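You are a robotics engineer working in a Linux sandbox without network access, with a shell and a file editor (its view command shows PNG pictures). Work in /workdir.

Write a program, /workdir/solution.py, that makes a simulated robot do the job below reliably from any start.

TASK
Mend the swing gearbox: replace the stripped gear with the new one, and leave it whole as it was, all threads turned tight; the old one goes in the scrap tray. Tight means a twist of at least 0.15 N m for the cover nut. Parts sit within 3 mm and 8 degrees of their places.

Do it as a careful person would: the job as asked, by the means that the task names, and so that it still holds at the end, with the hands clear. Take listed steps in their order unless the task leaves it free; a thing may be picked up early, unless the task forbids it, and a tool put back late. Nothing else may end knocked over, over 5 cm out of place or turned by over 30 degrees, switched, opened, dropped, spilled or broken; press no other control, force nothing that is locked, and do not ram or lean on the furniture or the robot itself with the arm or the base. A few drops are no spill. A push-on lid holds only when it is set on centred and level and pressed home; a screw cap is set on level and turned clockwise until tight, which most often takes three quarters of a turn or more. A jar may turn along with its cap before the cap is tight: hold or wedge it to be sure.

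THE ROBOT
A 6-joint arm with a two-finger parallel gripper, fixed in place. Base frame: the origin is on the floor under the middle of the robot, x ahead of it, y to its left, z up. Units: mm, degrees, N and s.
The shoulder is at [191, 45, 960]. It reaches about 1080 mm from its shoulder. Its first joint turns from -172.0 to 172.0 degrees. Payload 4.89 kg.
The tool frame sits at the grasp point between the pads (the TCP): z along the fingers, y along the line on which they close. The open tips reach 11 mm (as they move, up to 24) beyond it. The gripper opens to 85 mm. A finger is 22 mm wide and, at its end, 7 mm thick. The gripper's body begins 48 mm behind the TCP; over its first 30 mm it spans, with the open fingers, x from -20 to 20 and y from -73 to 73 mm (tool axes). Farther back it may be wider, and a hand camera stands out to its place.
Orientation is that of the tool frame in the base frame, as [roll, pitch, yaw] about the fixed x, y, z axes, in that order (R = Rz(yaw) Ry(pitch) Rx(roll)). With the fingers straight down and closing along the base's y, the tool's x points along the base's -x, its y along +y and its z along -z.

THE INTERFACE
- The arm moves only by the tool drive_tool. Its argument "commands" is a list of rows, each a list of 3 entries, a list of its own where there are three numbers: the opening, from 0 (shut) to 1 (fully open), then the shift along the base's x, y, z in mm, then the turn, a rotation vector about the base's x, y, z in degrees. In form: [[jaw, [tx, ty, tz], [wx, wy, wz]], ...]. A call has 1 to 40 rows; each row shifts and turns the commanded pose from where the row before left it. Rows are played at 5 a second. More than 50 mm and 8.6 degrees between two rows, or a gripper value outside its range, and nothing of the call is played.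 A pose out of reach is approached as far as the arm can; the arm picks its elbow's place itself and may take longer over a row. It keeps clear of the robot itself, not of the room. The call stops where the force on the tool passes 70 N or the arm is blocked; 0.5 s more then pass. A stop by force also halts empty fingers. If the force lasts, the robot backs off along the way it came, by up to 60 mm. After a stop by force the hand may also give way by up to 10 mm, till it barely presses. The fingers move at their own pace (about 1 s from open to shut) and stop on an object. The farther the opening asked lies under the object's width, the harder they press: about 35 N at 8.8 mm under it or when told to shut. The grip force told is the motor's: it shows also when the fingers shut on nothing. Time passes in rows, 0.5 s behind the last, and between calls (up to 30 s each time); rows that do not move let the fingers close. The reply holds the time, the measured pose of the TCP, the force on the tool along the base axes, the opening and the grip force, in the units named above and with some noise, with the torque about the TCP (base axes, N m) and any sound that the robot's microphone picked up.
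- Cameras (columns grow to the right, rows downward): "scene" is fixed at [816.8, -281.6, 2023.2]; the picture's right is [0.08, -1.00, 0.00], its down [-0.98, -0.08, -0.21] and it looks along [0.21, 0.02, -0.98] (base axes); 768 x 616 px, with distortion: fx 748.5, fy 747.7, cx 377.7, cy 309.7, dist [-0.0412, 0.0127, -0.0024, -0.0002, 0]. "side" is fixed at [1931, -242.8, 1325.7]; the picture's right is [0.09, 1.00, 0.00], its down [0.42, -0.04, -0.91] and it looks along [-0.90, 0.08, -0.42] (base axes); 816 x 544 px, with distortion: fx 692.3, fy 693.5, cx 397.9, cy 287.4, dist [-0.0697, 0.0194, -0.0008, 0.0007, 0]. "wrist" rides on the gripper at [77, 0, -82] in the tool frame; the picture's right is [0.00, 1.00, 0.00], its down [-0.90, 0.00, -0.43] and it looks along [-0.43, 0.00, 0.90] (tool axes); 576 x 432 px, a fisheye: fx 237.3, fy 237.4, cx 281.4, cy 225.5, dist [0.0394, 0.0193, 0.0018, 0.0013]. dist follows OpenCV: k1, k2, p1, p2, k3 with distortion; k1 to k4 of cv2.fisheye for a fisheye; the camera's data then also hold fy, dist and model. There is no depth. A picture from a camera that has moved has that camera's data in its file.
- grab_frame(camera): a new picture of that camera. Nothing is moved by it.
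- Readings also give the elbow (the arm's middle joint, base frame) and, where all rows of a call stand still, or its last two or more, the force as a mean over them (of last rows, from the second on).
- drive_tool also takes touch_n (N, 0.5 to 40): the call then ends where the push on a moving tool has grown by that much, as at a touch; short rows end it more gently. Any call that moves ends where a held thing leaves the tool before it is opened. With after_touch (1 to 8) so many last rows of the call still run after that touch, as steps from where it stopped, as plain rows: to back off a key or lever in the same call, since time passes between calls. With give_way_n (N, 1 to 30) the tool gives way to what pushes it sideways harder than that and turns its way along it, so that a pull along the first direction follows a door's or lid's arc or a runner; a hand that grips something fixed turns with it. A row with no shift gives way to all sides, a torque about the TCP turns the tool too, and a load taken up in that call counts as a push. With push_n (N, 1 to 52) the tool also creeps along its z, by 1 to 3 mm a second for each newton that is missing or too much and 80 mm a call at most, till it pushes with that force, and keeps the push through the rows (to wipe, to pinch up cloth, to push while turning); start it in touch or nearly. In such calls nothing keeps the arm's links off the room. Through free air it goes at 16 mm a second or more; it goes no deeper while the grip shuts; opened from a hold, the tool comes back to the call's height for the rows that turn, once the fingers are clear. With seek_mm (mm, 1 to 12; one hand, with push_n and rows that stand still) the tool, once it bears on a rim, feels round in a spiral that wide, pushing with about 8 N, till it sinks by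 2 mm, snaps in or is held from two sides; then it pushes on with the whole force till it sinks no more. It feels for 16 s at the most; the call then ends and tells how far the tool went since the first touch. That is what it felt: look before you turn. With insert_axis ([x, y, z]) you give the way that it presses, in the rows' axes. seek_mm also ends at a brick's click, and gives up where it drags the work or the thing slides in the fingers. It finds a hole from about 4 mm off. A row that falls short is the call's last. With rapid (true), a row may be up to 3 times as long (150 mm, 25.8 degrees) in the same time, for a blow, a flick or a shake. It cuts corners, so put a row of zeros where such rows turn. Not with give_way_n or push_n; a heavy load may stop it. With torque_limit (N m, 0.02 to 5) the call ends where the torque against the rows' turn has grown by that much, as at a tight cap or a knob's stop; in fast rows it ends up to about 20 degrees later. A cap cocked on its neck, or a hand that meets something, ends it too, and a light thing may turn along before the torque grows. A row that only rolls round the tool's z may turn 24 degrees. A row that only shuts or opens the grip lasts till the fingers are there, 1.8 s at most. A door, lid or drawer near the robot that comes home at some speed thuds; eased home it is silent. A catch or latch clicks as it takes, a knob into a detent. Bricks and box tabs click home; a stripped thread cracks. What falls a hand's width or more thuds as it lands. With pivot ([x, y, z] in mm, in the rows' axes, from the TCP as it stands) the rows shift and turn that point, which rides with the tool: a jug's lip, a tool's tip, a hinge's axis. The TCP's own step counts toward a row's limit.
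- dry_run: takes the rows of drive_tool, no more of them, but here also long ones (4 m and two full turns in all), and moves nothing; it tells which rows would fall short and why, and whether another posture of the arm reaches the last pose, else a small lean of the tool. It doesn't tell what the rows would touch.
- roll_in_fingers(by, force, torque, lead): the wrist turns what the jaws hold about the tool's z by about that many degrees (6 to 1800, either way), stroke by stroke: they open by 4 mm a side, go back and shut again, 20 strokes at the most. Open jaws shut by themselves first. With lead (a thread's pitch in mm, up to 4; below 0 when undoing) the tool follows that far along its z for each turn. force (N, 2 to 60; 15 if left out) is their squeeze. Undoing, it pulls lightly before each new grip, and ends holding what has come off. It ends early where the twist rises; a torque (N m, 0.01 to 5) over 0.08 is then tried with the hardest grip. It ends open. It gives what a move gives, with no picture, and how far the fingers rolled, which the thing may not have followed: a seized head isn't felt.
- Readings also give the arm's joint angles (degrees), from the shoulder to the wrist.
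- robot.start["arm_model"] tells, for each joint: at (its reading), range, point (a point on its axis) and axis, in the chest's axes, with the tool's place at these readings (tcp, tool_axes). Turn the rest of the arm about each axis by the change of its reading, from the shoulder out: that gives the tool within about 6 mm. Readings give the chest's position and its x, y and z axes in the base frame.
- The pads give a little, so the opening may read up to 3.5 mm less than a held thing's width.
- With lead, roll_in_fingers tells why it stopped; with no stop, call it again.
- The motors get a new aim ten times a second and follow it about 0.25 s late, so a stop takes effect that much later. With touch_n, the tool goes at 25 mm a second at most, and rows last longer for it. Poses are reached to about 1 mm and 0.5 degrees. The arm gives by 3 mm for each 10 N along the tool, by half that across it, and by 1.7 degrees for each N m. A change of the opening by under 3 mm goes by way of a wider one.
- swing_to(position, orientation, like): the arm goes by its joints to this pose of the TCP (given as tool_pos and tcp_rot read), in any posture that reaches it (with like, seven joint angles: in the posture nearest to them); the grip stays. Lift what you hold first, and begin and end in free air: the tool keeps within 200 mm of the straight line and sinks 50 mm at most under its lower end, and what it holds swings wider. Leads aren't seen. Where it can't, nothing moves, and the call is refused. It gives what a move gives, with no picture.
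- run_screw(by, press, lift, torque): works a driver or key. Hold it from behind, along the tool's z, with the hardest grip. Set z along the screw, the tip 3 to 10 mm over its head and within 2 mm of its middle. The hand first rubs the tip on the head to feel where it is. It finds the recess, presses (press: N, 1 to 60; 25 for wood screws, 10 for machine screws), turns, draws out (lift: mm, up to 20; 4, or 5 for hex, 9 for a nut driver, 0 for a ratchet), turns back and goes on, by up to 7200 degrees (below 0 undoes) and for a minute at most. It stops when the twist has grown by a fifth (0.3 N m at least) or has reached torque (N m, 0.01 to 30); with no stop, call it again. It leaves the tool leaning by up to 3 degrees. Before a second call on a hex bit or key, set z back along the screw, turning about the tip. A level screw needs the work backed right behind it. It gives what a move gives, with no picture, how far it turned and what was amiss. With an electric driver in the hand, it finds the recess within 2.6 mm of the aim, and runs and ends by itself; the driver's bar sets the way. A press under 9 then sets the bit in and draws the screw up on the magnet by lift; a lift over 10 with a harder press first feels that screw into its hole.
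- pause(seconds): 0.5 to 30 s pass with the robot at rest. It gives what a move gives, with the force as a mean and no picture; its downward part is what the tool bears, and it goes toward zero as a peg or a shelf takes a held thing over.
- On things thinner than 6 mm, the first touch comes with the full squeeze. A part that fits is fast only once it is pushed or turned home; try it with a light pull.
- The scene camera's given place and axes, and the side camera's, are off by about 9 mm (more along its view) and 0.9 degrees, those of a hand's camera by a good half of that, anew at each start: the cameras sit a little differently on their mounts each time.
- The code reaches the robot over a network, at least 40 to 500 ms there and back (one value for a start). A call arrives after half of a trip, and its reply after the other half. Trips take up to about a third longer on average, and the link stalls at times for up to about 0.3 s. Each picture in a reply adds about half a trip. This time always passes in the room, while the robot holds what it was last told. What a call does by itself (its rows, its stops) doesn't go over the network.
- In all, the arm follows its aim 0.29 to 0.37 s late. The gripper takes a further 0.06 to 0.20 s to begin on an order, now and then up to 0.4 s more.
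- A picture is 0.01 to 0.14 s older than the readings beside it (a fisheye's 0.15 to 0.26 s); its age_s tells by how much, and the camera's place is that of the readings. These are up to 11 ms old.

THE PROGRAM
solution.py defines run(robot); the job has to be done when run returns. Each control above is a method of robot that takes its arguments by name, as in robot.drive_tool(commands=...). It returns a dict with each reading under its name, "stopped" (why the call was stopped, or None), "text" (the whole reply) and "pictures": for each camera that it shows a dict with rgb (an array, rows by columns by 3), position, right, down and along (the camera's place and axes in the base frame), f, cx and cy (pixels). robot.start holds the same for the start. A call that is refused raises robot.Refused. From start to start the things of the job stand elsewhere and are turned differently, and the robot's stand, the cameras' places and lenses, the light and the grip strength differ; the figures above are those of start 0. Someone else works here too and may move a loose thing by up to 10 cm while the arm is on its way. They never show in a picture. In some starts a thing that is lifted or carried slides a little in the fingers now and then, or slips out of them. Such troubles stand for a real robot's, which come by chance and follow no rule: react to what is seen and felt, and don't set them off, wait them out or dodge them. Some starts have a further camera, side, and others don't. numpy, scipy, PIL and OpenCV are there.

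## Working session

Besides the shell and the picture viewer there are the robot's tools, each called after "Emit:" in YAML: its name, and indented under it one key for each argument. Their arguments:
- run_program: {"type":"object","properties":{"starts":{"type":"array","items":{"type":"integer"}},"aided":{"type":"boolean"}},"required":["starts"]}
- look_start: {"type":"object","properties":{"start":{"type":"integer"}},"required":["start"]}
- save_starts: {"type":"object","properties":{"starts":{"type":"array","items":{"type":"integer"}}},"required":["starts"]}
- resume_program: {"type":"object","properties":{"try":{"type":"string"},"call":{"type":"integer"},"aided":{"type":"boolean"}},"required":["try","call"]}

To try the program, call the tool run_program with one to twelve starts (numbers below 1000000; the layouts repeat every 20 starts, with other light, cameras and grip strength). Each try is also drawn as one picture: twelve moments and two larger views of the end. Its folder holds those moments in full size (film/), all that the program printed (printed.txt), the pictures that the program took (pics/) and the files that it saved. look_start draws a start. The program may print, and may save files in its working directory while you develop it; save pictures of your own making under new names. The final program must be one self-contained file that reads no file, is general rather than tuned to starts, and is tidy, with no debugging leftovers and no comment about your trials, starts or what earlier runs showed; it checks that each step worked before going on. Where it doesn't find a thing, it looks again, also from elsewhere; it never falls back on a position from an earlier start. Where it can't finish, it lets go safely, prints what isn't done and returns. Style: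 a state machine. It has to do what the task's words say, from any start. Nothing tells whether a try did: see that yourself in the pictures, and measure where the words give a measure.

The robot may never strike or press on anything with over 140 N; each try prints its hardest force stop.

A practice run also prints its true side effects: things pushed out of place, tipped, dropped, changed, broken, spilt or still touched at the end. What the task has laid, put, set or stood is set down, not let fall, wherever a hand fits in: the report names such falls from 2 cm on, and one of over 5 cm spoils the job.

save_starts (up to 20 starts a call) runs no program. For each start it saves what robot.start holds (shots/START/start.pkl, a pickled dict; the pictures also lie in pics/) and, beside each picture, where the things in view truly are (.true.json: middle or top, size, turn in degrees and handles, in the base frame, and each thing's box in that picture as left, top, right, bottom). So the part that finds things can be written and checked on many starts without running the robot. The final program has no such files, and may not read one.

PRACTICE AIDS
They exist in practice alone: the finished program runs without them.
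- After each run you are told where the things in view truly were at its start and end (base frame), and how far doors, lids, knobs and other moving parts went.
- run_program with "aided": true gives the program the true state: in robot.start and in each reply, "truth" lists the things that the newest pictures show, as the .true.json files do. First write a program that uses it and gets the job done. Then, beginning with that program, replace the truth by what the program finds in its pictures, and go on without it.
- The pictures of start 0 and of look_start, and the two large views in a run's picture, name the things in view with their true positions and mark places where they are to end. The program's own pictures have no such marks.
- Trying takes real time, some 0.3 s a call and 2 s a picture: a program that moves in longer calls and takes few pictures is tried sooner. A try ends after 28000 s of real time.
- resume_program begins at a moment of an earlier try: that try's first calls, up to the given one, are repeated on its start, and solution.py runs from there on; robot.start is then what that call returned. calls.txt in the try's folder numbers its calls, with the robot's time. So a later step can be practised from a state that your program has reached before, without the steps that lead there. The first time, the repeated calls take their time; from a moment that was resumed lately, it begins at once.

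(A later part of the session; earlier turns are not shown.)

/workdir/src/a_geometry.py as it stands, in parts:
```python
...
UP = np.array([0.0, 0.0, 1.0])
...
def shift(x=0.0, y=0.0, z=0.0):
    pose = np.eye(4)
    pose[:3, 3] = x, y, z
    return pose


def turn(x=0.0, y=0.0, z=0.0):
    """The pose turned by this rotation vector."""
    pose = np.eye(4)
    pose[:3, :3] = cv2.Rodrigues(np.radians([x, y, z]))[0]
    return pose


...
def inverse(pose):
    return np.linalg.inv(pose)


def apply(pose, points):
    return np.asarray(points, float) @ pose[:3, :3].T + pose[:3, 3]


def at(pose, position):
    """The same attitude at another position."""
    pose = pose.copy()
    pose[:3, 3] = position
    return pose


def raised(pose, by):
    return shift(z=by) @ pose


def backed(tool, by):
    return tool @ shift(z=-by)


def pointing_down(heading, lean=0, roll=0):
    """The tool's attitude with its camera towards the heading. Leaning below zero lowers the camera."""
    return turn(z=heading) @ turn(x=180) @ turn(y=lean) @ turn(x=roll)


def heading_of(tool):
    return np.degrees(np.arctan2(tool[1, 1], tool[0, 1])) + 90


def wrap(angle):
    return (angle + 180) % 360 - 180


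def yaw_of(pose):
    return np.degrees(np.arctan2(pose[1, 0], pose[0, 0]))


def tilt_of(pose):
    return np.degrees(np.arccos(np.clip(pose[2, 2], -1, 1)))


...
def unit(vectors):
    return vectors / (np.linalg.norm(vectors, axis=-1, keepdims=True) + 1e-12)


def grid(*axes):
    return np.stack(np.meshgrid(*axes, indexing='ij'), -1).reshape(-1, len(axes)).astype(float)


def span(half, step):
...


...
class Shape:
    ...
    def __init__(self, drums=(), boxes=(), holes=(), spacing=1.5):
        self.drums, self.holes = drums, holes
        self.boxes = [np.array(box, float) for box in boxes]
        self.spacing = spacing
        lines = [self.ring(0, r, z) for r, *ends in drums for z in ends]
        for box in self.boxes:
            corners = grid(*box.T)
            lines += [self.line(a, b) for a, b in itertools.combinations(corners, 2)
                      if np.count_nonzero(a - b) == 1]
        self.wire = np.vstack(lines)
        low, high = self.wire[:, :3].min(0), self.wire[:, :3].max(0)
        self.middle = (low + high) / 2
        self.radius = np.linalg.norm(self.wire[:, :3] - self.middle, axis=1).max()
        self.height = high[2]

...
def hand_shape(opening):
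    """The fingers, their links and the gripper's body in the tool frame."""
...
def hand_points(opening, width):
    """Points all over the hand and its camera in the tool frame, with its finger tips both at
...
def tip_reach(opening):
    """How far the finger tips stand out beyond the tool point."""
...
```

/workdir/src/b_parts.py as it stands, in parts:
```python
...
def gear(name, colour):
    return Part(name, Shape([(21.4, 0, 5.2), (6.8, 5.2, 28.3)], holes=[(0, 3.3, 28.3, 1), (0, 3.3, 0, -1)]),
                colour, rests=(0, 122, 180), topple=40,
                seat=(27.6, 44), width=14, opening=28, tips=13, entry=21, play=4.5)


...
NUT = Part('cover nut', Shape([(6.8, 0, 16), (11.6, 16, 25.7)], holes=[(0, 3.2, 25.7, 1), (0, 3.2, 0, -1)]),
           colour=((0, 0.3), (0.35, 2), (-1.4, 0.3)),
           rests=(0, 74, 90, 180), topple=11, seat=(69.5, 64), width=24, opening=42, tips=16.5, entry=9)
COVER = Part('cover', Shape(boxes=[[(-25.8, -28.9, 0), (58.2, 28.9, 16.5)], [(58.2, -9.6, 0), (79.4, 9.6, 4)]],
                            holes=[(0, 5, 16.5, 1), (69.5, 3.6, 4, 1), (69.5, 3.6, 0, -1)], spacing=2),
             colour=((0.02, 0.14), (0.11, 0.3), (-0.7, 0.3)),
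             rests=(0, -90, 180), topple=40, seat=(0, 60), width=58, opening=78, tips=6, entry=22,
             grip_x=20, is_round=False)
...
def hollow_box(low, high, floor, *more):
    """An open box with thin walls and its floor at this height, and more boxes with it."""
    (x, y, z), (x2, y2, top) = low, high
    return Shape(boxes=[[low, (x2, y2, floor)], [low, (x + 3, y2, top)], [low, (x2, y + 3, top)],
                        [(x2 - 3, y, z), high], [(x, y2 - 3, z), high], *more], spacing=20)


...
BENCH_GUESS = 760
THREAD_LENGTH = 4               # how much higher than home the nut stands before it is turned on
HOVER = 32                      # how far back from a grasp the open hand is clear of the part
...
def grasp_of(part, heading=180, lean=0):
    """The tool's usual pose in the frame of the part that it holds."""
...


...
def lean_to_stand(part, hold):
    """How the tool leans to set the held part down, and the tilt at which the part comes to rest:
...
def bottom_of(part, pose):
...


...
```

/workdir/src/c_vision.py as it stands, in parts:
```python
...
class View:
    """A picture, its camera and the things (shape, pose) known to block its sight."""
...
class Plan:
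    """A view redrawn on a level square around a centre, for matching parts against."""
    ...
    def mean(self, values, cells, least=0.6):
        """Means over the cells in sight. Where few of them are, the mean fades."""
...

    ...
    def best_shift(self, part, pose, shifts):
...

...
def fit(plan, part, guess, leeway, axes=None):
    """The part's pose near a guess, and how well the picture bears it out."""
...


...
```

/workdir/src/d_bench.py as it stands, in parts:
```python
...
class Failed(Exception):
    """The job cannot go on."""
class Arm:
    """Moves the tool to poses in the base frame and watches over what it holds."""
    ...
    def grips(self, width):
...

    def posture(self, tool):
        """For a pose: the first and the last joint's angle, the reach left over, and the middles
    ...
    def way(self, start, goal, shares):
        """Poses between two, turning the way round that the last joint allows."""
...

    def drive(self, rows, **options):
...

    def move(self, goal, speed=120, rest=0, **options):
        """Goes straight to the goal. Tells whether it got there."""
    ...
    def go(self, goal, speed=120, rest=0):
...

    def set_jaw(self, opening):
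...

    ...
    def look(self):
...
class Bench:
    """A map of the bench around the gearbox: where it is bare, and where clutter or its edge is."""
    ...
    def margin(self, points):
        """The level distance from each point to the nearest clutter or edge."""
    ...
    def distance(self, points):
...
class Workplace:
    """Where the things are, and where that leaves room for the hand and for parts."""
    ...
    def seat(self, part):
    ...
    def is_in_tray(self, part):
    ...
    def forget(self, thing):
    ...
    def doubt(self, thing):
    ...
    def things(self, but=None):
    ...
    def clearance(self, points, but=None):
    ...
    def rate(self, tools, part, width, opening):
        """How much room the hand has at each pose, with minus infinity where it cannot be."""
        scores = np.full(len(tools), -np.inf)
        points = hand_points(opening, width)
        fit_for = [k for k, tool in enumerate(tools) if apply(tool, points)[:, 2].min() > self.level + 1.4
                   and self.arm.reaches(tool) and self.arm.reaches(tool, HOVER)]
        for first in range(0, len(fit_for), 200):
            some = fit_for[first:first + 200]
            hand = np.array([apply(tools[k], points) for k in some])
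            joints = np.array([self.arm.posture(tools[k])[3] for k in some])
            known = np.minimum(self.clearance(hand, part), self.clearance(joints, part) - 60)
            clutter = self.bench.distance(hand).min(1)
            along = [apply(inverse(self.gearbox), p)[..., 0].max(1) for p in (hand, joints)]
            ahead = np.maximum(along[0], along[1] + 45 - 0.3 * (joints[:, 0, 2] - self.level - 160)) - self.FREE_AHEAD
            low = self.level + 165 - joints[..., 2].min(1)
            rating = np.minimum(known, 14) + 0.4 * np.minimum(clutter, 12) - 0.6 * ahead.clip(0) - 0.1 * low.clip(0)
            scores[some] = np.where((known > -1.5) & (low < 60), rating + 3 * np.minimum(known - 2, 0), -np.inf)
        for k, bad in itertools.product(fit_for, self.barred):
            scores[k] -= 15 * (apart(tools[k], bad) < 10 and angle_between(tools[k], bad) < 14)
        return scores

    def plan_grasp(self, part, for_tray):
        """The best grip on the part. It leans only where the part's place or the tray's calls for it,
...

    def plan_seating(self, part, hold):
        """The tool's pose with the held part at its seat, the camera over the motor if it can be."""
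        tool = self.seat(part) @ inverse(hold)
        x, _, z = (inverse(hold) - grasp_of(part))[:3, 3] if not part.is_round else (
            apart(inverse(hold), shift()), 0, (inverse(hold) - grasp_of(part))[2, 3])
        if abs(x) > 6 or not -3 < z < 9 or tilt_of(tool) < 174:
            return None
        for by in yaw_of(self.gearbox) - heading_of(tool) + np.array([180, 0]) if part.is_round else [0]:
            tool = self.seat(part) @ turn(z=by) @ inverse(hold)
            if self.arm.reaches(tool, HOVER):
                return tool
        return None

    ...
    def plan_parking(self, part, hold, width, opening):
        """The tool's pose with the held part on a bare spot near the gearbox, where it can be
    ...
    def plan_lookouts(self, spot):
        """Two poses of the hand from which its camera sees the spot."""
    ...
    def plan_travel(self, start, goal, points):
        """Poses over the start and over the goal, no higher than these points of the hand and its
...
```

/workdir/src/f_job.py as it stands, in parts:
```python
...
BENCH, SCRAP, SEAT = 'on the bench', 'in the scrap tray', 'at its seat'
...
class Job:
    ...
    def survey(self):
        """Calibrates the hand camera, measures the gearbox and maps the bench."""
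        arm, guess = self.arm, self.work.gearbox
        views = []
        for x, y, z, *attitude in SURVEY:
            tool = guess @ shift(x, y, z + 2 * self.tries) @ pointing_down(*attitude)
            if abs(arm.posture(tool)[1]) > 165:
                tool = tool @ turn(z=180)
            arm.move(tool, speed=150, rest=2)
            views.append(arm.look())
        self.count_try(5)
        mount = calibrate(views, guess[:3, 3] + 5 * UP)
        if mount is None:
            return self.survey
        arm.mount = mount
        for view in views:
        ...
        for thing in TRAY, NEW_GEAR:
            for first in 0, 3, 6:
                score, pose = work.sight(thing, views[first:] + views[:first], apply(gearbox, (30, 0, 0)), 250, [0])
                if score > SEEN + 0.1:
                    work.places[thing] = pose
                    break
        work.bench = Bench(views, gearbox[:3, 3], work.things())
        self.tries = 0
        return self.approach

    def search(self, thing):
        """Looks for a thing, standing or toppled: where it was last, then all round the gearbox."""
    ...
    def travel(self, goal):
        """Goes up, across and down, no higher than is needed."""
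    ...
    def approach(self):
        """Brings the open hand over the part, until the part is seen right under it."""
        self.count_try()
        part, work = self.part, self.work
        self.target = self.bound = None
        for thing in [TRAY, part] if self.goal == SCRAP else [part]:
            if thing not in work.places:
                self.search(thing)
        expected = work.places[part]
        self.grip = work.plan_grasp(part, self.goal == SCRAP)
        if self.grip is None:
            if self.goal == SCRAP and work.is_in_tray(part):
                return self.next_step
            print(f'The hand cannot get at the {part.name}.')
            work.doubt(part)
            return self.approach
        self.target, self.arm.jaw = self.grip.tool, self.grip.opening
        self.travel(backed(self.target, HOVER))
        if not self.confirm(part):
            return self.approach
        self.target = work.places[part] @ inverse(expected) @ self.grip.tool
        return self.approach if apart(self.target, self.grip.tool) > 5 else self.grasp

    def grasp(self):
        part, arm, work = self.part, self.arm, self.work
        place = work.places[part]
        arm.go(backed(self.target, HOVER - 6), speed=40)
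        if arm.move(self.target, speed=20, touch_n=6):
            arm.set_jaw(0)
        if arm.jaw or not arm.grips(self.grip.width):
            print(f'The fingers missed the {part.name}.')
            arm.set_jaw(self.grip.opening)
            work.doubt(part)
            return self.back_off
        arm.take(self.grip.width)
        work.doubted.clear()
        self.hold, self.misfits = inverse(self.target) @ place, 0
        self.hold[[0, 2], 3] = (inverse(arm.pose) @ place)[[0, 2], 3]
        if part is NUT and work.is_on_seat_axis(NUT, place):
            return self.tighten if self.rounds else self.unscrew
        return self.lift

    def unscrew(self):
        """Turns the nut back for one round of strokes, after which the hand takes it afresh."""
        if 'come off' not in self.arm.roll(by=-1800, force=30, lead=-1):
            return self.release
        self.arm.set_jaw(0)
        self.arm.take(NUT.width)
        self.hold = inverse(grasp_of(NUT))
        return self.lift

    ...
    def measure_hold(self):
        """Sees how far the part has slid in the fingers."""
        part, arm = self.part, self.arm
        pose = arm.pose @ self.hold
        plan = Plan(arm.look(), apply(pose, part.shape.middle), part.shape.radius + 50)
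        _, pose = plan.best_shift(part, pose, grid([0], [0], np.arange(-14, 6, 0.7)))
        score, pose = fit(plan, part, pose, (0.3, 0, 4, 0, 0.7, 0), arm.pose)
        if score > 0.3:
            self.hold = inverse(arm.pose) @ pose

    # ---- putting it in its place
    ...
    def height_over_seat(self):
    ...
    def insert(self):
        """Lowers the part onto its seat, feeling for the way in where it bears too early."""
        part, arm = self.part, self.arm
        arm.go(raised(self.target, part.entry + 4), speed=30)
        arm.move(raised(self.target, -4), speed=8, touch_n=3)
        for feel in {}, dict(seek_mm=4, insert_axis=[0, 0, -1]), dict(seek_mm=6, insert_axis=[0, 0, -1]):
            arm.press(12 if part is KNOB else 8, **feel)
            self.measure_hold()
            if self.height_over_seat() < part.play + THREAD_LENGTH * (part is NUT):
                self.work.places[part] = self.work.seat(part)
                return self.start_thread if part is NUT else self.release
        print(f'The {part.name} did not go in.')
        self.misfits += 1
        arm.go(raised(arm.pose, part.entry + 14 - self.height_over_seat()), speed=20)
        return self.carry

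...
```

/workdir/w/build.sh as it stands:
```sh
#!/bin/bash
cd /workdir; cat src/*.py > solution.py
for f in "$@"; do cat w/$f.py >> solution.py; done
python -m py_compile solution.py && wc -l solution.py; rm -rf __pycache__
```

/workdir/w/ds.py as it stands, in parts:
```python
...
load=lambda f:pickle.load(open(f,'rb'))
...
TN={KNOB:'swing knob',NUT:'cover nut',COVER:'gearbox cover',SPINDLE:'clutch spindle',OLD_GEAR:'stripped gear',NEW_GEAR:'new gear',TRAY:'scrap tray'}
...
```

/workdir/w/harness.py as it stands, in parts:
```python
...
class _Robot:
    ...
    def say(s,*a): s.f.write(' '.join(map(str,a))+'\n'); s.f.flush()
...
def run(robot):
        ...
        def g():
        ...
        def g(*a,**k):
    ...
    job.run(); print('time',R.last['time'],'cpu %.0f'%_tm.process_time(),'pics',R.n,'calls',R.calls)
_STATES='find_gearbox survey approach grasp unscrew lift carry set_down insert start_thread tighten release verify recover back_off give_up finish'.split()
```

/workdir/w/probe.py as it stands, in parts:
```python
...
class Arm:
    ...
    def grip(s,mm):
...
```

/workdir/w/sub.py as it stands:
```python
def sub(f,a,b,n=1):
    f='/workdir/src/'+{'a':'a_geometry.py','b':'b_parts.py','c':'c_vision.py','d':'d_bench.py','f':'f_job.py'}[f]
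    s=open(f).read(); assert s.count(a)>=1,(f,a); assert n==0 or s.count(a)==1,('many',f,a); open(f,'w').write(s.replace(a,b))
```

```bash
cd /workdir/w; python - <<'E'
from sub import sub
sub('f','''        """Sees how far the part has slid in the fingers."""
        part, arm = self.part, self.arm
        pose = arm.pose @ self.hold
        plan = Plan(arm.look(), apply(pose, part.shape.middle), part.shape.radius + 50)
        _, pose = plan.best_shift(part, pose, grid([0], [0], np.arange(-14, 6, 0.7)))
        score, pose = fit(plan, part, pose, (0.3, 0, 4, 0, 0.7, 0), arm.pose)
        if score > 0.3:
            self.hold = inverse(arm.pose) @ pose
''','''        """Corrects the hold if the part is clearly seen to have slid in the fingers."""
        part, arm = self.part, self.arm
        pose = arm.pose @ self.hold
        plan = Plan(arm.look(), apply(pose, part.shape.middle), part.shape.radius + 30, 0.5)
        as_before, _ = plan.best_shift(part, pose, grid([0], [0], span(0.5, 0.5)))
        score, pose = plan.best_shift(part, pose, grid([0], [0], np.arange(-14, 3, 0.5)))
        if score > max(as_before + 0.1, 0.3):
            self.hold = inverse(arm.pose) @ pose
''')
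sub('f','''        """Lowers the part onto its seat, feeling for the way in where it bears too early."""
        part, arm = self.part, self.arm
''','''        """Lowers the part onto its seat, feeling for the way in where it bears too early. Once it
        is well down its post it can be let go, and the picture taken then tells if it is home."""
        part, arm = self.part, self.arm
        enough = part.play + NUT_STANDOFF * (part is NUT)
''')
sub('f','''            if self.height_over_seat() < part.play + THREAD_LENGTH * (part is NUT):
                self.work.places[part] = self.work.seat(part)
                return self.start_thread if part is NUT else self.release
''','''            if self.height_over_seat() < enough:
                break
        if self.height_over_seat() < max(enough, part.entry - 12):
            self.work.places[part] = self.work.seat(part)
            return self.start_thread if part is NUT else self.release
''')
sub('b','THREAD_LENGTH = 4               # how much higher than home the nut stands before it is turned on','NUT_STANDOFF = 5                # how much higher than home the nut stands before it is turned on')
sub('f','''        if arm.move(self.target, speed=20, touch_n=6):
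            arm.set_jaw(0)
        if arm.jaw or not arm.grips(self.grip.width):
''','''        arm.move(self.target, speed=20, touch_n=6)
        if np.linalg.norm((self.target - arm.pose)[:3, 3]) > 4:
            work.forget(part)
            raise Blocked
        arm.set_jaw(0)
        if not arm.grips(self.grip.width):
''')
sub('b','width=14, opening=28, tips=13','width=14, opening=25, tips=13')
sub('b','[(x2 - 3, y, z), high], [(x, y2 - 3, z), high], *more], spacing=20)','[(x2 - 3, y, z), high], [(x, y2 - 3, z), high], *more], spacing=7)')
sub('a','''        low, high = self.wire[:, :3].min(0), self.wire[:, :3].max(0)
''','''        self.dots = self.wire[::max(1, int(7 / spacing)), :3]
        low, high = self.wire[:, :3].min(0), self.wire[:, :3].max(0)
''')
sub('d','''        for first in range(0, len(fit_for), 200):
            some = fit_for[first:first + 200]
            hand = np.array([apply(tools[k], points) for k in some])
            joints = np.array([self.arm.posture(tools[k])[3] for k in some])
            known = np.minimum(self.clearance(hand, part), self.clearance(joints, part) - 60)
            clutter = self.bench.distance(hand).min(1)
            along = [apply(inverse(self.gearbox), p)[..., 0].max(1) for p in (hand, joints)]
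            ahead = np.maximum(along[0], along[1] + 45 - 0.3 * (joints[:, 0, 2] - self.level - 160)) - self.FREE_AHEAD
            low = self.level + 165 - joints[..., 2].min(1)
            rating = np.minimum(known, 14) + 0.4 * np.minimum(clutter, 12) - 0.6 * ahead.clip(0) - 0.1 * low.clip(0)
            scores[some] = np.where((known > -1.5) & (low < 60), rating + 3 * np.minimum(known - 2, 0), -np.inf)
''','''        if fit_for:
            hand = np.array([apply(tools[k], points) for k in fit_for])
            joints = np.array([self.arm.posture(tools[k])[3] for k in fit_for])
            dots = np.vstack([apply(pose, shape.dots) for shape, pose in self.things(part)])
            dots = dots[((dots > hand.min((0, 1)) - 14) & (dots < hand.max((0, 1)) + 14)).all(1)]
            known = np.min([self.clearance(hand, part), self.clearance(joints, part) - 60,
                            [hand_shape(opening).distance(tools[k], dots).min(initial=14) for k in fit_for]], axis=0)
            clutter = self.bench.distance(hand).min(1)
            along = [apply(inverse(self.gearbox), p)[..., 0].max(1) for p in (hand, joints)]
            ahead = np.maximum(along[0], along[1] + 45 - 0.3 * (joints[:, 0, 2] - self.level - 160)) - self.FREE_AHEAD
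            low = self.level + 165 - joints[..., 2].min(1)
            rating = known + 0.4 * np.minimum(clutter, 12) - 0.6 * ahead.clip(0) - 0.1 * low.clip(0)
            scores[fit_for] = np.where((known > -1.5) & (low < 60), rating + 3 * np.minimum(known - 4, 0), -np.inf)
''')
E
sed -i "s/    after(job,'measure_hold'.*/    after(job,'measure_hold',lambda r:R.say('  hold',(job.hold@grasp_of(job.part))[:3,3],R.cmp(job.part,job.arm.pose@job.hold)))/" harness.py
cat > t21.py <<'E'
# offline rescue planning on the recorded drops
from ds import *
class Rb: pass
by={q.name:q for q in TN}
def workplace(run):
    st=int(run.split('start')[1]); r=Rb(); r.start=load(f'/workdir/shots/{st%20}/start.pkl')
    src=run if glob.glob(f'/workdir/runs/{run}/snap_*survey.pkl') else f'017_start{st}'
    snaps=sorted(glob.glob(f'/workdir/runs/{src}/snap_*survey.pkl')); s=load(glob.glob(f'/workdir/runs/{src}/snap_{len(snaps)+2:03d}_*.pkl')[0])
    w=Workplace(Arm(r),s['G']); V=[View(x['pic'],s['mount'],[(hand_shape(x['opening']),x['tool'])]) for x in map(load,snaps[-8:])]
    w.places={by[n]:q for n,q in s['places'].items()}; w.bench=Bench(V,s['G'][:3,3],w.things()); w.views=V; return w
def G(w,p): return apply(inverse(w.gearbox),p).round(0)
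def lean(t): return tilt_of(t@turn(x=180))
if __name__=='__main__':
    W={}
    for n,name,P,places in load('dropfits.pkl'):
        if n not in W: W[n]=workplace(n)
        w=W[n]; part=by[name]; w.places={by[k]:q for k,q in places.items()}; w.places[part]=P; o=f'{n} {name[:8]} tilt {tilt_of(P):.0f} at {G(w,apply(P,part.shape.middle))}'
        for k in range(4):
            if tilt_of(w.places[part])<12: break
            t0=time.time(); g=w.plan_grasp(part,False); t1=time.time()
            if g is None: o+=' NO GRASP'; break
            hold=inverse(g.tool)@w.places[part]; del w.places[part]
            T=w.plan_parking(part,hold,g.width,g.opening); t2=time.time()
            o+=f'\n      grip w{g.width:.0f} lean {lean(g.tool):.0f} rate {w.rate([g.tool],part,g.width,g.opening)[0]:.0f} ({t1-t0:.0f}s)'
            if T is None: o+=' NO PARK'; break
            Q=T@hold; tl,rest=lean_to_stand(part,hold)
            o+=f' -> at {G(w,apply(Q,part.shape.middle))} tool lean {tl:.0f} h {wrap(heading_of(T)-yaw_of(w.gearbox)):.0f} part tilt {tilt_of(Q):.0f} rest {rest:.0f} fall {bottom_of(part,Q)-w.level:.1f} rate {w.rate([T],part,g.width,g.opening)[0]:.0f} ({t2-t1:.0f}s)'
            mid=shift(*apply(Q,part.shape.middle)); Q=mid@turn(*unit(np.cross(Q[:3,2],UP))*(tilt_of(Q)-abs(rest)))@inverse(mid)@Q
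            w.places[part]=raised(Q,w.level-bottom_of(part,Q))
        if '\n' in o or 'NO' in o: print(o,flush=True)
E
timeout 560 python t21.py
```

```text
017_start1 knob tilt 180 at [ 81. -64.  11.]
      grip w15 lean 15 rate 14 (3s) -> at [-64. 144.  12.] tool lean 65 h -15 part tilt 100 rest 82 fall 0.4 rate 1 (30s)
      grip w19 lean 15 rate 7 (0s) -> at [-72. 136.  11.] tool lean 65 h -15 part tilt 2 rest 0 fall 0.0 rate 2 (17s)
017_start1 cover nu tilt 90 at [116. -95.  12.]
      grip w23 lean 15 rate -18 (1s) -> at [-104.  144.   14.] tool lean 65 h 0 part tilt 10 rest 0 fall 0.0 rate 5 (16s)
017_start16 cover nu tilt 90 at [-33. -60.  12.]
      grip w14 lean 20 rate -11 (1s) -> at [ -80. -120.   10.] tool lean 16 h -120 part tilt 74 rest 74 fall 0.1 rate 16 (24s)
      grip w23 lean 0 rate 16 (1s) -> at [ -88. -120.   14.] tool lean 65 h 0 part tilt 9 rest 0 fall 0.0 rate 3 (16s)
017_start17 cover nu tilt 180 at [ 31. 106.  13.]
      grip w14 lean 15 rate 8 (5s) -> at [-96. 144.  14.] tool lean 65 h 0 part tilt 100 rest 74 fall 0.0 rate 0 (29s)
      grip w23 lean 15 rate 9 (1s) -> at [-104.  144.   13.] tool lean 59 h 0 part tilt 0 rest 0 fall 0.0 rate 10 (16s)
017_start3 knob tilt 180 at [ -43. -109.   11.]
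      grip w15 lean 15 rate 16 (2s) -> at [ -80. -120.   12.] tool lean 65 h 0 part tilt 100 rest 82 fall 0.4 rate 1 (27s)
      grip w19 lean 15 rate 15 (0s) -> at [-80. -88.  11.] tool lean 65 h 30 part tilt 2 rest 0 fall 0.0 rate 3 (14s)
017_start3 cover nu tilt 180 at [ -44. -128.   13.]
      grip w14 lean 0 rate -4 (4s) -> at [-80. 144.  16.] tool lean 65 h 0 part tilt 115 rest 74 fall 0.0 rate 4 (23s)
      grip w23 lean 15 rate 9 (0s) -> at [-96. -88.  13.] tool lean 59 h 15 part tilt 0 rest 0 fall 0.0 rate 10 (15s)
017_start5 cover nu tilt 74 at [ -4. -64.  10.]
      grip w23 lean 19 rate -1 (1s) -> at [-72. 136.  14.] tool lean 65 h -15 part tilt 9 rest 0 fall 0.0 rate 6 (14s)
017_start8 knob tilt 82 at [ 98. -94.   9.]
      grip w19 lean 15 rate -4 (0s) -> at [-72. 136.  11.] tool lean 65 h -15 part tilt 2 rest 0 fall 0.0 rate 5 (14s)
017_start8 cover nu tilt 74 at [-86. 138.  10.]
      grip w23 lean 0 rate 16 (1s) -> at [-88. 144.  14.] tool lean 65 h -0 part tilt 9 rest 0 fall 0.0 rate 7 (14s)
019_start1 clutch s tilt 105 at [-160.  159.   11.]
      grip w28 lean 34 rate 6 (1s) -> at [-120.  144.   26.] tool lean 65 h -150 part tilt 6 rest 0 fall 0.4 rate -0 (13s)
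020_start3 stripped tilt 49 at [  1. -10.  71.]
      grip w14 lean 0 rate 12 (4s) -> at [-112.  -96.   14.] tool lean 49 h 0 part tilt 0 rest 0 fall 0.0 rate 15 (5s)
020_start3 new gear tilt 122 at [-81. -70.  13.] NO GRASP
021_start5 clutch s tilt 105 at [-32. -58.  11.]
      grip w28 lean 19 rate -13 (2s) -> at [-120.  144.   11.] tool lean -0 h 105 part tilt 105 rest 105 fall 0.0 rate 18 (10s)
      grip w28 lean 34 rate 12 (1s) -> at [-72. 136.  26.] tool lean 65 h -15 part tilt 6 rest 0 fall 0.4 rate 3 (14s)
021_start5 stripped tilt 122 at [96. 81. 13.]
      grip w43 lean 27 rate -37 (1s) -> at [-128.  144.   23.] tool lean 65 h -150 part tilt 30 rest 0 fall 0.3 rate -0 (13s)
```

```bash
cd /workdir/w; python - <<'E'
from sub import sub
sub('d','''    def plan_seating(self, part, hold):''','''    def plan_drag(self, part):
        """The tool's pose with the shut fingers on top of the part, and the shift towards more room."""
        dots = apply(self.places[part], part.shape.dots)
        top = np.r_[dots[dots[:, 2] > dots[:, 2].max() - 3, :2].mean(0), dots[:, 2].max()]
        tools = [backed(at(self.gearbox, top) @ pointing_down(*attitude), tip_reach(0))
                 for attitude in grid(span(180, 30), (0, -15, 15))]
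        scores = self.rate(tools, part, 0, 0)
        ways = np.array([apply(turn(z=bearing), (35, 0, 0)) for bearing in range(0, 360, 20)])
        outlines = dots * (1, 1, 0) + (dots[:, 2].min() + 20) * UP + ways[:, None]
        room = np.minimum(self.clearance(outlines, part), 50) + np.minimum(self.bench.margin(outlines).min(1), 20)
        return (tools[scores.argmax()], ways[room.argmax()]) if scores.max() > -np.inf else None

    def plan_seating(self, part, hold):''')
sub('f','''            if self.goal == SCRAP and work.is_in_tray(part):
                return self.next_step
            print(f'The hand cannot get at the {part.name}.')
            work.doubt(part)
            return self.approach
''','''            return self.next_step if self.goal == SCRAP and work.is_in_tray(part) else self.drag
''')
sub('f','''    def unscrew(self):''','''    def drag(self):
        """Draws a part that the fingers cannot get round into the open, by pressing on its top."""
        part, arm, work = self.part, self.arm, self.work
        plan = work.plan_drag(part)
        if plan is None:
            raise Failed(f'the hand cannot get at the {part.name}')
        self.target, way = plan
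        arm.set_jaw(0)
        self.travel(raised(self.target, 20))
        work.forget(part)
        if not arm.move(raised(self.target, -6), speed=10, touch_n=3):
            arm.drive([((way / 12).tolist(), [0, 0, 0])] * 12, push_n=4)
        arm.go(raised(arm.pose, HOVER), speed=40)
        return self.approach

    def unscrew(self):''')
sub('f','''        arm.set_jaw(self.grip.opening)
        return self.approach

    def back_off''','''        return self.approach

    def back_off''')
sub('f','''        views = []
        for lookout in self.work.plan_lookouts(spot):
''','''        views = []
        if not self.arm.held:
            self.arm.jaw = 40
        for lookout in self.work.plan_lookouts(spot):
''')
E
sed -i "s/ grasp unscrew / grasp drag unscrew /" harness.py
cat > drops.py <<'E'

def _dev(job,R):
    """Drops parts on purpose to practise the rescue."""
    rng=np.random.default_rng(int(abs(R.start['tool_pos'][0]*10))+int(R.start['pictures']['wrist']['rgb'].sum()%1000))
    todo={k for k in range(1,11) if rng.random()<_P}; real=job.carry
    def carry():
        part,arm,work=job.part,job.arm,job.work
        if len(job.steps) not in todo or not job.grip.is_upright or (part is COVER and rng.random()<.5): return real()
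        todo.discard(len(job.steps))
        T=work.plan_parking(part,job.hold,job.grip.width,job.grip.opening)
        if rng.random()<.3:
            goal=raised(work.plan_seating(part,inverse(grasp_of(part))),part.entry+14) if job.goal==SEAT else raised(T,36)
            pts=np.vstack([hand_points(40,20),apply(job.hold,part.shape.dots)])
            a,b=work.plan_travel(arm.pose,goal,pts); arm.go(a); f=rng.uniform(0.1,1); arm.go(arm.way(a,b,[f])[0]); how='natural %.2f'%f
        else:
            job.travel(raised(T,70)); lean=0 if part is COVER else rng.uniform(35,60)
            goal=raised(T,rng.uniform(10,35)); c=apply(goal@job.hold,part.shape.middle)
            for h in rng.permutation([0,45,-45,90,-90]):
                g=shift(*c)@turn(z=h)@turn(*(goal[:3,1]*lean))@shift(*-c)@goal
                if work.rate([g],part,job.grip.width,job.grip.opening)[0]>5 or not lean: break
            else: g=raised(T,85)
            arm.go(raised(g,50),rest=1); arm.go(g,rest=1); how='lean %.0f'%tilt_of(g@turn(x=180))
        R.say('!! DROP',part.name,how); arm.set_jaw(min(85,part.opening+10)); arm.go(raised(arm.pose,50),rest=3); raise Slipped
    job.carry=carry
_P=.45
E
./build.sh harness drops
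```

```text
1557 solution.py
```

Emit:
run_program:
  starts: [1,3,5]
  aided: true

```text
start 1: the program ran to its end; ended at 992 s after 245 calls; force stops 0; side effects: none; picture: runs/027_start1/film.png
truly, at the start (base frame, mm): new gear middle [831.0, -193.0, 774.0], turned 103.0 degrees; gearbox cover middle [757.0, -141.0, 828.0], turned 45.0 degrees; cover nut middle [787.0, -111.0, 837.0], turned 45.0 degrees; swing knob middle [738.0, -160.0, 855.0], turned 45.0 degrees; scrap top [882.0, -51.0, 764.0], turned 48.0 degrees; insulating tape middle [530.0, -64.0, 769.0], turned -135.0 degrees; wire brush middle [739.0, 11.0, 780.0], turned -138.0 degrees
truly, at the end (base frame, mm): 
truly, parts that move: tare key slides from 0 (shut) to 2 (open) mm: -0 at the start, -0 to -0 on the way, -0 at the end
The cover nut slipped.
The cover nut is not where it was.
The cover nut is not where it was.
The cover nut is not where it was.
The fingers missed the cover nut.
The fingers missed the cover nut.
The fingers missed the cover nut.
The cover nut is not where it was.
The hand did not get through.
The cover nut is not where it was.
The cover nut is not where it was.
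The cover nut is not where it was.
Stopping: too many tries.
time 991.6 cpu 349 pics 93 calls 245

start 3: the program ran to its end; ended at 1273 s after 369 calls; force stops 0; side effects: none; picture: runs/027_start3/film.png
truly, at the start (base frame, mm): new gear middle [346.0, -638.0, 774.0], turned 161.0 degrees; gearbox cover middle [386.0, -535.0, 828.0], turned 0.0 degrees; cover nut middle [428.0, -535.0, 837.0], turned 0.0 degrees; swing knob middle [359.0, -535.0, 855.0], turned 0.0 degrees; scrap top [537.0, -560.0, 764.0], turned 3.0 degrees; insulating tape middle [280.0, -320.0, 769.0], turned 180.0 degrees; wire brush middle [480.0, -415.0, 780.0], turned 177.0 degrees
truly, at the end (base frame, mm): new gear middle [386.0, -535.0, 818.0], turned 161.0 degrees; clutch spindle middle [359.0, -535.0, 829.0], turned 14.0 degrees; gearbox cover middle [386.0, -535.0, 828.0], turned 0.0 degrees; cover nut middle [428.0, -535.0, 837.0], turned -86.0 degrees; swing knob middle [304.0, -377.0, 769.0], turned 110.0 degrees; stripped gear middle [539.0, -560.0, 778.0], turned -1.0 degrees; scrap top [537.0, -560.0, 764.0], turned 3.0 degrees; insulating tape middle [280.0, -320.0, 769.0], turned 180.0 degrees; wire brush middle [480.0, -415.0, 780.0], turned 177.0 degrees; woven basket middle [425.0, -202.0, 809.0], turned 180.0 degrees; paint brush middle [520.0, -350.0, 768.0], turned -172.0 degrees; scrap tray middle [537.0, -560.0, 771.0], turned 3.0 degrees; cream fan top cover middle [288.0, -32.0, 817.0], turned -110.0 degrees; cream fan stator middle [288.0, -32.0, 837.0], turned -110.0 degrees; cream fan bottom cover middle [288.0, -32.0, 778.0], turned -110.0 degrees; steel mesh middle [600.0, -180.0, 762.0], turned 180.0 degrees
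truly, parts that move: tare key slides from 0 (shut) to 2 (open) mm: -0 at the start, -0 to -0 on the way, -0 at the end; top drawer slides from 0 (shut) to 340 (open) mm: 12 at the start, 12 to 12 on the way, 12 at the end
The knob slipped.
The knob is not where it was.
The clutch spindle slipped.
The knob is not where it was.
The hand did not get through.
The knob cannot stand there.
The hand did not get through.
The hand did not get through.
The hand did not get through.
The hand did not get through.
The hand did not get through.
The hand did not get through.
The hand did not get through.
The hand did not get through.
The hand did not get through.
Stopping: too many tries.
time 1272.5 cpu 376 pics 92 calls 369

start 5: the program ran to its end; ended at 1359 s after 441 calls; force stops 0; side effects: none; picture: runs/027_start5/film.png
truly, at the start (base frame, mm): new gear middle [775.0, -346.0, 774.0], turned 84.0 degrees; clutch spindle middle [738.0, -231.0, 829.0], turned 45.0 degrees; gearbox cover middle [757.0, -212.0, 828.0], turned 45.0 degrees; cover nut middle [787.0, -182.0, 837.0], turned 45.0 degrees; swing knob middle [738.0, -231.0, 855.0], turned 45.0 degrees; scrap top [882.0, -122.0, 764.0], turned 48.0 degrees; woven basket middle [549.0, 52.0, 809.0], turned -135.0 degrees; cream fan top cover middle [332.0, 75.0, 817.0], turned -65.0 degrees; cream fan stator middle [332.0, 75.0, 837.0], turned -65.0 degrees; steel mesh middle [658.0, 191.0, 762.0], turned -135.0 degrees; paint brush middle [721.0, 14.0, 768.0], turned -127.0 degrees; cream fan bottom cover middle [332.0, 75.0, 778.0], turned -65.0 degrees; insulating tape middle [530.0, -134.0, 769.0], turned -135.0 degrees; wire brush middle [739.0, -60.0, 780.0], turned -138.0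 degrees; winding wire spool middle [562.0, 300.0, 787.0], turned -135.0 degrees; steel bush middle [435.0, 258.0, 770.0], turned -135.0 degrees
truly, at the end (base frame, mm): new gear middle [758.0, -211.0, 818.0], turned 112.0 degrees; clutch spindle middle [738.0, -231.0, 829.0], turned 60.0 degrees; gearbox cover middle [757.0, -211.0, 828.0], turned 45.0 degrees; cover nut middle [787.0, -182.0, 837.0], turned 163.0 degrees; swing knob middle [738.0, -231.0, 855.0], turned 149.0 degrees; stripped gear middle [883.0, -122.0, 778.0], turned 46.0 degrees; scrap top [882.0, -122.0, 764.0], turned 48.0 degrees; wire brush middle [739.0, -60.0, 780.0], turned -138.0 degrees; scrap tray middle [882.0, -122.0, 771.0], turned 48.0 degrees; insulating tape middle [530.0, -134.0, 769.0], turned -135.0 degrees; paint brush middle [721.0, 14.0, 768.0], turned -127.0 degrees; woven basket middle [549.0, 52.0, 809.0], turned -135.0 degrees
truly, parts that move: tare key slides from 0 (shut) to 2 (open) mm: -0 at the start, -0 to -0 on the way, -0 at the end
The knob slipped.
The cover nut slipped.
The cover slipped.
The stripped gear slipped.
The clutch spindle slipped.
The knob slipped.
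The gearbox is mended.
time 1359.3 cpu 290 pics 112 calls 441
```

```bash
cd /workdir; cat > w/brief.sh <<'E'
#!/bin/bash
# brief.sh run from-pattern lines
sed -n "/$2/,\$p" /workdir/runs/$1/log.txt | grep -v "SNAP\|drive [0-9]*  t [^[]*\[[^]]*\][^[]*\[[^]]*\][^[]*$\|^== \(grasp\|lift\|release\|approach\|back_off\|recover\|carry\|verify\)\|  hold" | sed -E "s/ t [0-9.]+ p/ p/; s/stopped in row [0-9]+: the force on the tool changed.*/TOUCH/; s/ j7 \S+//; s/ +/ /g; s/\{'touch_n': ([0-9]+)\}/tn\1/" | cut -c1-${W:-170} | head -${3:-40}
E
chmod +x w/brief.sh; w/brief.sh 027_start1 DROP 48; echo; w/brief.sh 027_start3 DROP 12;  echo ...; tac runs/027_start3/log.txt | sed '/approach knob try 0/q' | tac | grep -v SNAP | head -75 | cut -c1-200
```

```text
!! DROP cover nut lean 50
!! The cover nut slipped.
 sight cover nut 0.83 [-21.1 129.8 25.7] tilt 180.0 err [-0.6 -0.7 -1.1] truetilt 180
 rescue (array([-16.3, 130.5, 39.2]), 'lean 15', 'in part', array([ -4.8, 0.7, -13.5]), 13.6, (np.float64(65.0), np.float64(74.0)))
 again cover nut -0.17 [-10.6 123.6 25.7] tilt 180.0 err [ 9.9 -6.9 -1.1] truetilt 180
!! The cover nut is not where it was.
 sight cover nut 0.68 [-21.4 129.8 25.7] tilt 180.0 err [-0.8 -0.8 -1.1] truetilt 180
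 rescue (array([-16.6, 130.4, 39.2]), 'lean 15', 'in part', array([ -4.8, 0.7, -13.5]), 13.6, (np.float64(65.0), np.float64(74.0)))
 again cover nut -0.20 [-20.9 129.7 25.7] tilt 180.0 err [-0.4 -0.8 -1.1] truetilt 180
!! The cover nut is not where it was.
 sight cover nut 0.55 [-21.4 129.7 25.7] tilt 180.0 err [-0.9 -0.8 -1.1] truetilt 180
 rescue (array([-16.6, 129.7, 39.2]), 'lean 15', 'in part', array([ -4.8, -0. , -13.5]), 13.6, (np.float64(65.0), np.float64(74.0)))
 again cover nut -0.09 [-21. 129.3 25.7] tilt 180.0 err [-0.5 -1.2 -1.1] truetilt 180
!! The cover nut is not where it was.
 sight cover nut 0.54 [-26.1 129.3 0. ] tilt 0.0 err [-5.6 -1.2 -1.1] truetilt 180
 again cover nut 0.71 [-27.5 128.1 0. ] tilt 0.0 err [-7. -2.4 -1.1] truetilt 180
 100 drive 7 tn6 p [-27.9 128.4 39.2] h -165/0 F [0.1, 0.5, -0.1] op 42.0 
!! The fingers missed the cover nut.
 sight cover nut 0.43 [ -3.1 131.7 6.7] tilt 74.0 err [ 5.1 0.3 -3.6] truetilt 180 (old)
 sight cover nut 0.38 [-21.3 129.8 25.7] tilt 180.0 err [-0.8 -0.7 -1.1] truetilt 180 (old)
 sight cover nut 0.04 [ 27.8 135.6 6.7] tilt 74.0 err [40.7 -4.6 -3.6] truetilt 180 (old)
 sight cover nut 0.80 [-20.9 129.6 0. ] tilt 0.0 err [-0.4 -0.9 -1.1] truetilt 180 (old)
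 again cover nut 0.77 [-26.9 129.8 0. ] tilt 0.0 err [-6.4 -0.7 -1.1] truetilt 180 (old)
 again cover nut 0.75 [-27.7 129.8 0. ] tilt 0.0 err [-7.2 -0.7 -1.1] truetilt 180 (old)
 125 drive 7 tn6 p [-27.2 129.9 40.6] h -180/0 F [0.5, -0.3, 0.0] op 42.1 
!! The fingers missed the cover nut.
 sight cover nut 0.43 [202. 116.9 6.7] tilt 74.0 err [210.1 -13.6 -3.6] truetilt 180 (old)
 sight cover nut 0.27 [262.6 126.1 11.6] tilt 90.0 err [281.8 -17.2 -2.3] truetilt 180 (old)
 sight cover nut 0.04 [ 16.3 140.2 6.7] tilt 74.0 err [39.1 -2.5 -3.6] truetilt 180 (old)
 sight cover nut 0.85 [-21.2 129.1 0. ] tilt 0.0 err [-0.7 -1.5 -1.1] truetilt 180 (old)
 again cover nut 0.73 [-26.4 126.1 0. ] tilt 0.0 err [-5.8 -4.4 -1.1] truetilt 180 (old)
 again cover nut 0.66 [-27. 126.2 0. ] tilt 0.0 err [-6.4 -4.4 -1.1] truetilt 180 (old)
 150 drive 7 tn6 p [-27.3 126.2 39.7] h -150/0 F [0.4, 0.9, -0.3] op 42.4 
!! The fingers missed the cover nut.
 sight cover nut 0.43 [191.4 101.2 6.7] tilt 74.0 err [214.1 -17.1 -3.6] truetilt 180 (old)
 sight cover nut 0.28 [254. 124.7 11.6] tilt 90.0 err [273.5 -18.6 -2.3] truetilt 180 (old)
 sight cover nut 0.03 [-78.8 -46.6 14.7] tilt 74.0 err [ -58.7 -164.8 4.3] truetilt 180 (old)
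 sight cover nut 0.84 [-21.2 128.9 0. ] tilt 0.0 err [-0.7 -1.6 -1.1] truetilt 180 (old)
 again cover nut 0.66 [-24.8 125. 0. ] tilt 0.0 err [-4.2 -5.6 -1.1] truetilt 180 (old)
 again cover nut 0.18 [-20.6 129.4 0. ] tilt 0.0 err [-0.1 -1.1 -1.1] truetilt 180 (old)
!! The cover nut is not where it was.
 sight cover nut 0.43 [ -6.6 140.5 6.7] tilt 74.0 err [ 3.9 2.8 -3.6] truetilt 180 (old)
 rescue (array([-26.8, 134.3, 31.5]), 'lean 19', 'in part', array([-18.3, -6.5, 26.1]), 23.2, (np.float64(65.0), 0))
 again cover nut 0.52 [ -8.4 139.2 6.7] tilt 74.0 err [ 1.8 2.1 -3.6] truetilt 180 (old)
 182 drive 7 tn6 p [-32.4 138.1 48.5] h -141/20 F [-0.6, -1.3, 0.5] op 39.9 ['TOUCH
!! The hand did not get through.
 sight cover nut 0.38 [ -5.9 140.3 6.7] tilt 74.0 err [ 4.2 3. -3.6] truetilt 180 (old)
 sight cover nut 0.40 [-21.2 129.1 25.7] tilt 180.0 err [-0.7 -1.4 -1.1] truetilt 180 (old)

!! DROP knob natural 0.28
!! The knob slipped.
 sight knob 0.60 [-41.9 -53.3 0. ] tilt 0.0 err [-4.4 -1.4 -2.5] truetilt 113
== drag knob try 2 cpu 50
 41 drive 14 tn3 p [-41.2 -60. 45. ] h 90/15 F [0.1, -1.2, 1.2] op 0.0 ['TOUCH
 42 drive 12 {'push_n': 4} p [-68. -79. 32.5] h 90/15 F [0.1, 0.1, -0.5] op 0.0 
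 sight knob 0.90 [-51.2 -61.2 0. ] tilt 0.0 err [-1.7 0.7 -0.5] truetilt 180
 again knob 0.37 [-51.1 -60.9 0. ] tilt 0.0 err [-1.6 1. -0.5] truetilt 180
!! The knob is not where it was.
 sight knob 0.84 [-49.4 -61.8 22. ] tilt 180.0 err [ 0.1 0.1 -0.5] truetilt 180
 rescue (array([-47.6, -70.9, 36.1]), 'lean 30', 'in part', array([ -1.7, -9.1, -14.1]), 15.4, (np.float64(-25.0), np.float64(-82.0)))
 again knob 1.06 [-50.1 -61.8 22. ] tilt 180.0 err [-0.6 0.1 -0.5] truetilt 180
...
== approach knob try 0 cpu 136
    286 drive 8  t 896.5 p [ -76.  -122.1   77. ] h 180/0 F [-0.1, 0.2, 0.8] op 39.9 j7 -82.4 
    287 drive 4  t 898.0 p [ -75.9 -121.6   60.8] h 180/0 F [-0.3, 0.8, -0.2] op 39.9 j7 -82.4 
  again knob 0.79 [ -73.5 -122.1    0. ] tilt 0.0 err [-1.  -0.2 -2.5] truetilt 126
== grasp knob try 1 cpu 137
    289 drive 2  t 899.4 p [ -74.4 -121.9   55. ] h 180/0 F [-0.4, 0.6, -0.2] op 39.9 j7 -82.4 
    290 drive 7 {'touch_n': 6} t 901.5 p [ -73.1 -121.5   27.8] h 180/0 F [-0.8, -0.2, 0.4] op 39.9 j7 -82.2 
    291 drive 1  t 903.1 p [ -73.  -121.5   27.9] h 180/0 F [0.2, -0.4, 0.6] op 19.9 j7 -82.2 
== lift knob try 1 cpu 137
    292 drive 5 {'touch_n': 30} t 904.8 p [ -73.  -121.7   38.2] h 180/0 F [-0.4, 1.0, 0.2] op 19.9 j7 -82.2 
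    293 drive 4  t 906.3 p [ -73.5 -121.2   43. ] h 180/0 F [-0.2, -0.2, -0.9] op 19.9 j7 -82.2 
  hold [ 0.5 -0.  -0.5] [ -74.  -121.    15.1] tilt 0.4 err [-0.5  0.8 -3.4] truetilt 126
== carry knob try 1 cpu 137
    295 drive 3  t 908.2 p [ -74.  -122.2   85.9] h 180/0 F [0.0, 0.0, -0.3] op 19.9 j7 -82.3 
    296 drive 12  t 911.4 p [ -0.5  -0.2 137.4] h 180/0 F [0.5, 0.6, 0.6] op 19.9 j7 -73.5 
  hold [ 0.5 -0.   6.5] [ -1.   -0.2 102.5] tilt 0.0 err [ -0.5   0.7 -10. ] truetilt 126
== insert knob try 2 cpu 138
    298 drive 2  t 912.7 p [ -0.1   0.5 134.3] h 180/0 F [-0.1, 1.0, 0.1] op 19.9 j7 -73.4 
    299 drive 12 {'touch_n': 3} t 915.3 p [  0.4  -0.2 122.7] h 180/0 F [-0.1, -0.6, -0.3] op 19.9 j7 -73.4 ['stopped in row 10: the force on the tool changed by as much as was asked; the commanded po
    300 drive 3 {'push_n': 12} t 916.7 p [  0.7  -0.9 122.2] h 180/0 F [0.2, -0.5, 11.4] op 19.9 j7 -73.4 
  hold [ 0.5 -0.   6.5] [ 0.3 -1.1 87.3] tilt 0.4 err [ -0.2   0.8 -10.2] truetilt 126
    302 drive 3 {'push_n': 12, 'seek_mm': 4, 'insert_axis': [0, 0, -1]} t 924.0 p [  6.3  -1.2 116.4] h 180/0 F [2.3, 0.7, 1.5] op 19.9 j7 -73.0 ['the tool went since the first touch: [5.7, -0.3, -5.6
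  hold [ 0.5 -0.   6.5] [ 6.  -1.4 81.5] tilt 0.5 err [ -0.5   0.6 -11. ] truetilt 133
== release knob try 2 cpu 138
    304 drive 1  t 925.5 p [  6.1  -1.3 116.5] h 180/0 F [0.3, -0.1, -0.1] op 40.2 j7 -73.0 
    305 drive 7  t 927.6 p [  5.9  -1.1 148.4] h 180/0 F [-0.1, -0.4, 0.2] op 40.2 j7 -73.1 
== verify knob try 2 cpu 138
  again knob 0.28 [ 0.  0. 98.] tilt 0.0 err [-22.5  -0.1  20.5] truetilt 180
!! The knob is not where it was.
    307 drive 4  t 929.4 p [ 14.9  -1.  144.6] h 180/0 F [0.0, -0.4, -0.6] op 40.2 j7 -72.1 
    309 drive 10  t 932.3 p [ 14.1  -0.1 145.1] h 135/0 F [-0.1, -1.1, 0.3] op 40.2 j7 -27.4 
  sight knob 0.75 [22.5  0.  98.7] tilt 180.0 err [-0.1 -0.1 -0.9] truetilt 180
== approach knob try 2 cpu 143
  rescue (array([ 17.2,   0.9, 114.1]), 'lean 15', 'in part', array([  5.3,   0.9, -15.4]), 15.4, (np.float64(65.0), np.float64(82.0)))
    311 drive 9  t 946.1 p [  8.6   1.7 144.4] h 171/15 F [-0.6, 0.2, -0.7] op 31.9 j7 -68.2 
  again knob 0.72 [22.8  0.1 98.7] tilt 180.0 err [ 0.3 -0.  -0.9] truetilt 180
== grasp knob try 3 cpu 149
    313 drive 2  t 947.5 p [ 11.    1.5 139.7] h 171/15 F [-0.1, -0.1, -0.3] op 31.9 j7 -67.9 
    314 drive 7 {'touch_n': 6} t 949.7 p [ 17.3   0.8 114.9] h 171/15 F [0.9, 1.0, 0.4] op 31.9 j7 -67.4 
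    315 drive 1  t 951.0 p [ 17.4   0.8 115. ] h 171/15 F [0.4, -0.6, -0.1] op 15.7 j7 -67.4 
== lift knob try 3 cpu 149
    316 drive 8 {'touch_n': 30} t 953.4 p [ 17.1   0.6 130.7] h 171/15 F [-0.1, -0.3, -0.3] op 15.7 j7 -67.4 
    317 drive 4  t 954.9 p [ 17.7   1.6 136.4] h 171/15 F [-0.3, 0.3, -0.4] op 15.7 j7 -67.3 
  hold [ 6.4  0.  44.7] [ 23.    0.7 120.1] tilt 179.7 err [ 0.6 -0.5 -1.5] truetilt 179
== carry knob try 3 cpu 149
    319 drive 2  t 977.7 p [ 18.1   2.5 146.4] h 171/15 F [-0.4, -0.6, 0.5] op 15.7 j7 -67.3 
    320 drive 40  t 986.4 p [-101.4  139.5  147.3] h 6/63 F [-0.1, -0.6, -0.2] op 15.7 j7 42.4 
    321 drive 2  t 987.5 p [-103.5  141.1  147.1] h 4/63 F [0.5, -0.1, -0.2] op 15.7 j7 42.3 ["out of reach, approached as far as the arm can: row 2 (row 2: the arm would meet the robot's bo"]
    322 drive 8  t 988.5 p [-103.4  141.1  147. ] h 4/63 F [0.6, 0.4, -0.6] op 15.7 j7 42.3 ["out of reach, approached as far as the arm can: row 1 (row 1: the arm would meet the robot's bo"]
!! The hand did not get through.
== back_off knob try 4 cpu 171
    323 drive 5  t 989.4 p [-103.4  141.1  147. ] h 4/63 F [0.5, 0.3, 0.4] op 15.7 j7 42.3 ["out of reach, approached as far as the arm can: row 1 (row 1: the arm would meet the robot's bo"]
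== carry knob try 5 cpu 171
    324 drive 21  t 1013.5 p [  54.  -146.9  105.8] h 45/65 F [0.6, 0.3, 0.8] op 15.7 j7 26.5 
    325 drive 5  t 1015.2 p [  53.8 -146.5   57.5] h 45/65 F [-0.6, -0.6, -0.6] op 15.7 j7 26.5 
  hold [ 3.2  0.  46.1] [  64.5 -135.7   45.9] tilt 100.0 err [ 0.7  0.8 -4.5] truetilt 100
== set_down knob try 6 cpu 190
    327 drive 19 {'touch_n': 3} t 1020.1 p [  54.3 -146.3   20.7] h 45/65 F [0.1, 0.6, -0.5] op 15.7 j7 26.0 ['stopped in row 19: the force on the tool changed by as much as was asked; the commanded p
  hold [ 3.2  0.  46.1] [  65.1 -135.5    9.1] tilt 99.9 err [ 1.3  1.  -4.3] truetilt 99
!! The knob cannot stand there.
    329 drive 6  t 1022.2 p [  52.8 -146.7   61. ] h 45/65 F [-0.1, -0.2, 0.2] op 15.7 j7 25.7 
== carry knob try 6 cpu 190
    330 drive 5  t 1044.8 p [  52.7 -145.8  127.4] h 45/65 F [-0.6, 0.6, 0.8] op 15.7 j7 25.7 
    331 drive 20  t 1049.6 p [-80.6 140.  126.7] h 0/65 F [-0.7, -0.4, 0.4] op 15.7 j7 49.1 ["out of reach, approached as far as the arm can: row 20 (row 20: the arm would meet the robot's "]
    332 drive 7  t 1051.3 p [-81.1 141.5  70.9] h 0/65 F [-0.4, -0.2, 0.7] op 15.7 j7 48.6 ["out of reach, approached as far as the arm can: row 5 (row 5: the arm would meet the robot's bo"]
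  hold [ 3.2  0.  46.1] [-65.8 141.5  59.4] tilt 99.8 err [ 1.5  0.4 -4. ] truetilt 99
== set_down knob try 7 cpu 211
    334 drive 25 {'touch_n': 3} t 1057.2 p [-81.  141.5  71. ] h 0/65 F [-0.5, 0.1, 0.1] op 15.7 j7 48.6 
  hold [ 3.2  0.  46.1] [-65.7 141.5  59.5] tilt 99.8 err [ 1.6  0.4 -3.9] truetilt 99
== release knob try 7 cpu 211
    336 drive 1  t 1058.7 p [-81.2 141.6  70.3] h 0/65 F [0.7, 0.0, -0.1] op 31.8 j7 48.6 
    337 drive 7  t 1059.7 p [-81.2 141.6  70.3] h 0/65 F [0.2, 1.3, -0.4] op 31.8 j7 48.6 ["out of reach, approached as far as the arm can: row 1 (row 1: the arm would meet the robot's bo"]
!! The hand did not get through.
== back_off knob try 7 cpu 211
    338 drive 5  t 1060.6 p [-81.2 141.6  70.3] h 0/65 F [-0.7, -0.1, -0.1] op 31.8 j7 48.6 ["out of reach, approached as far as the arm can: row 1 (row 1: the arm would meet the robot's bo"]
```

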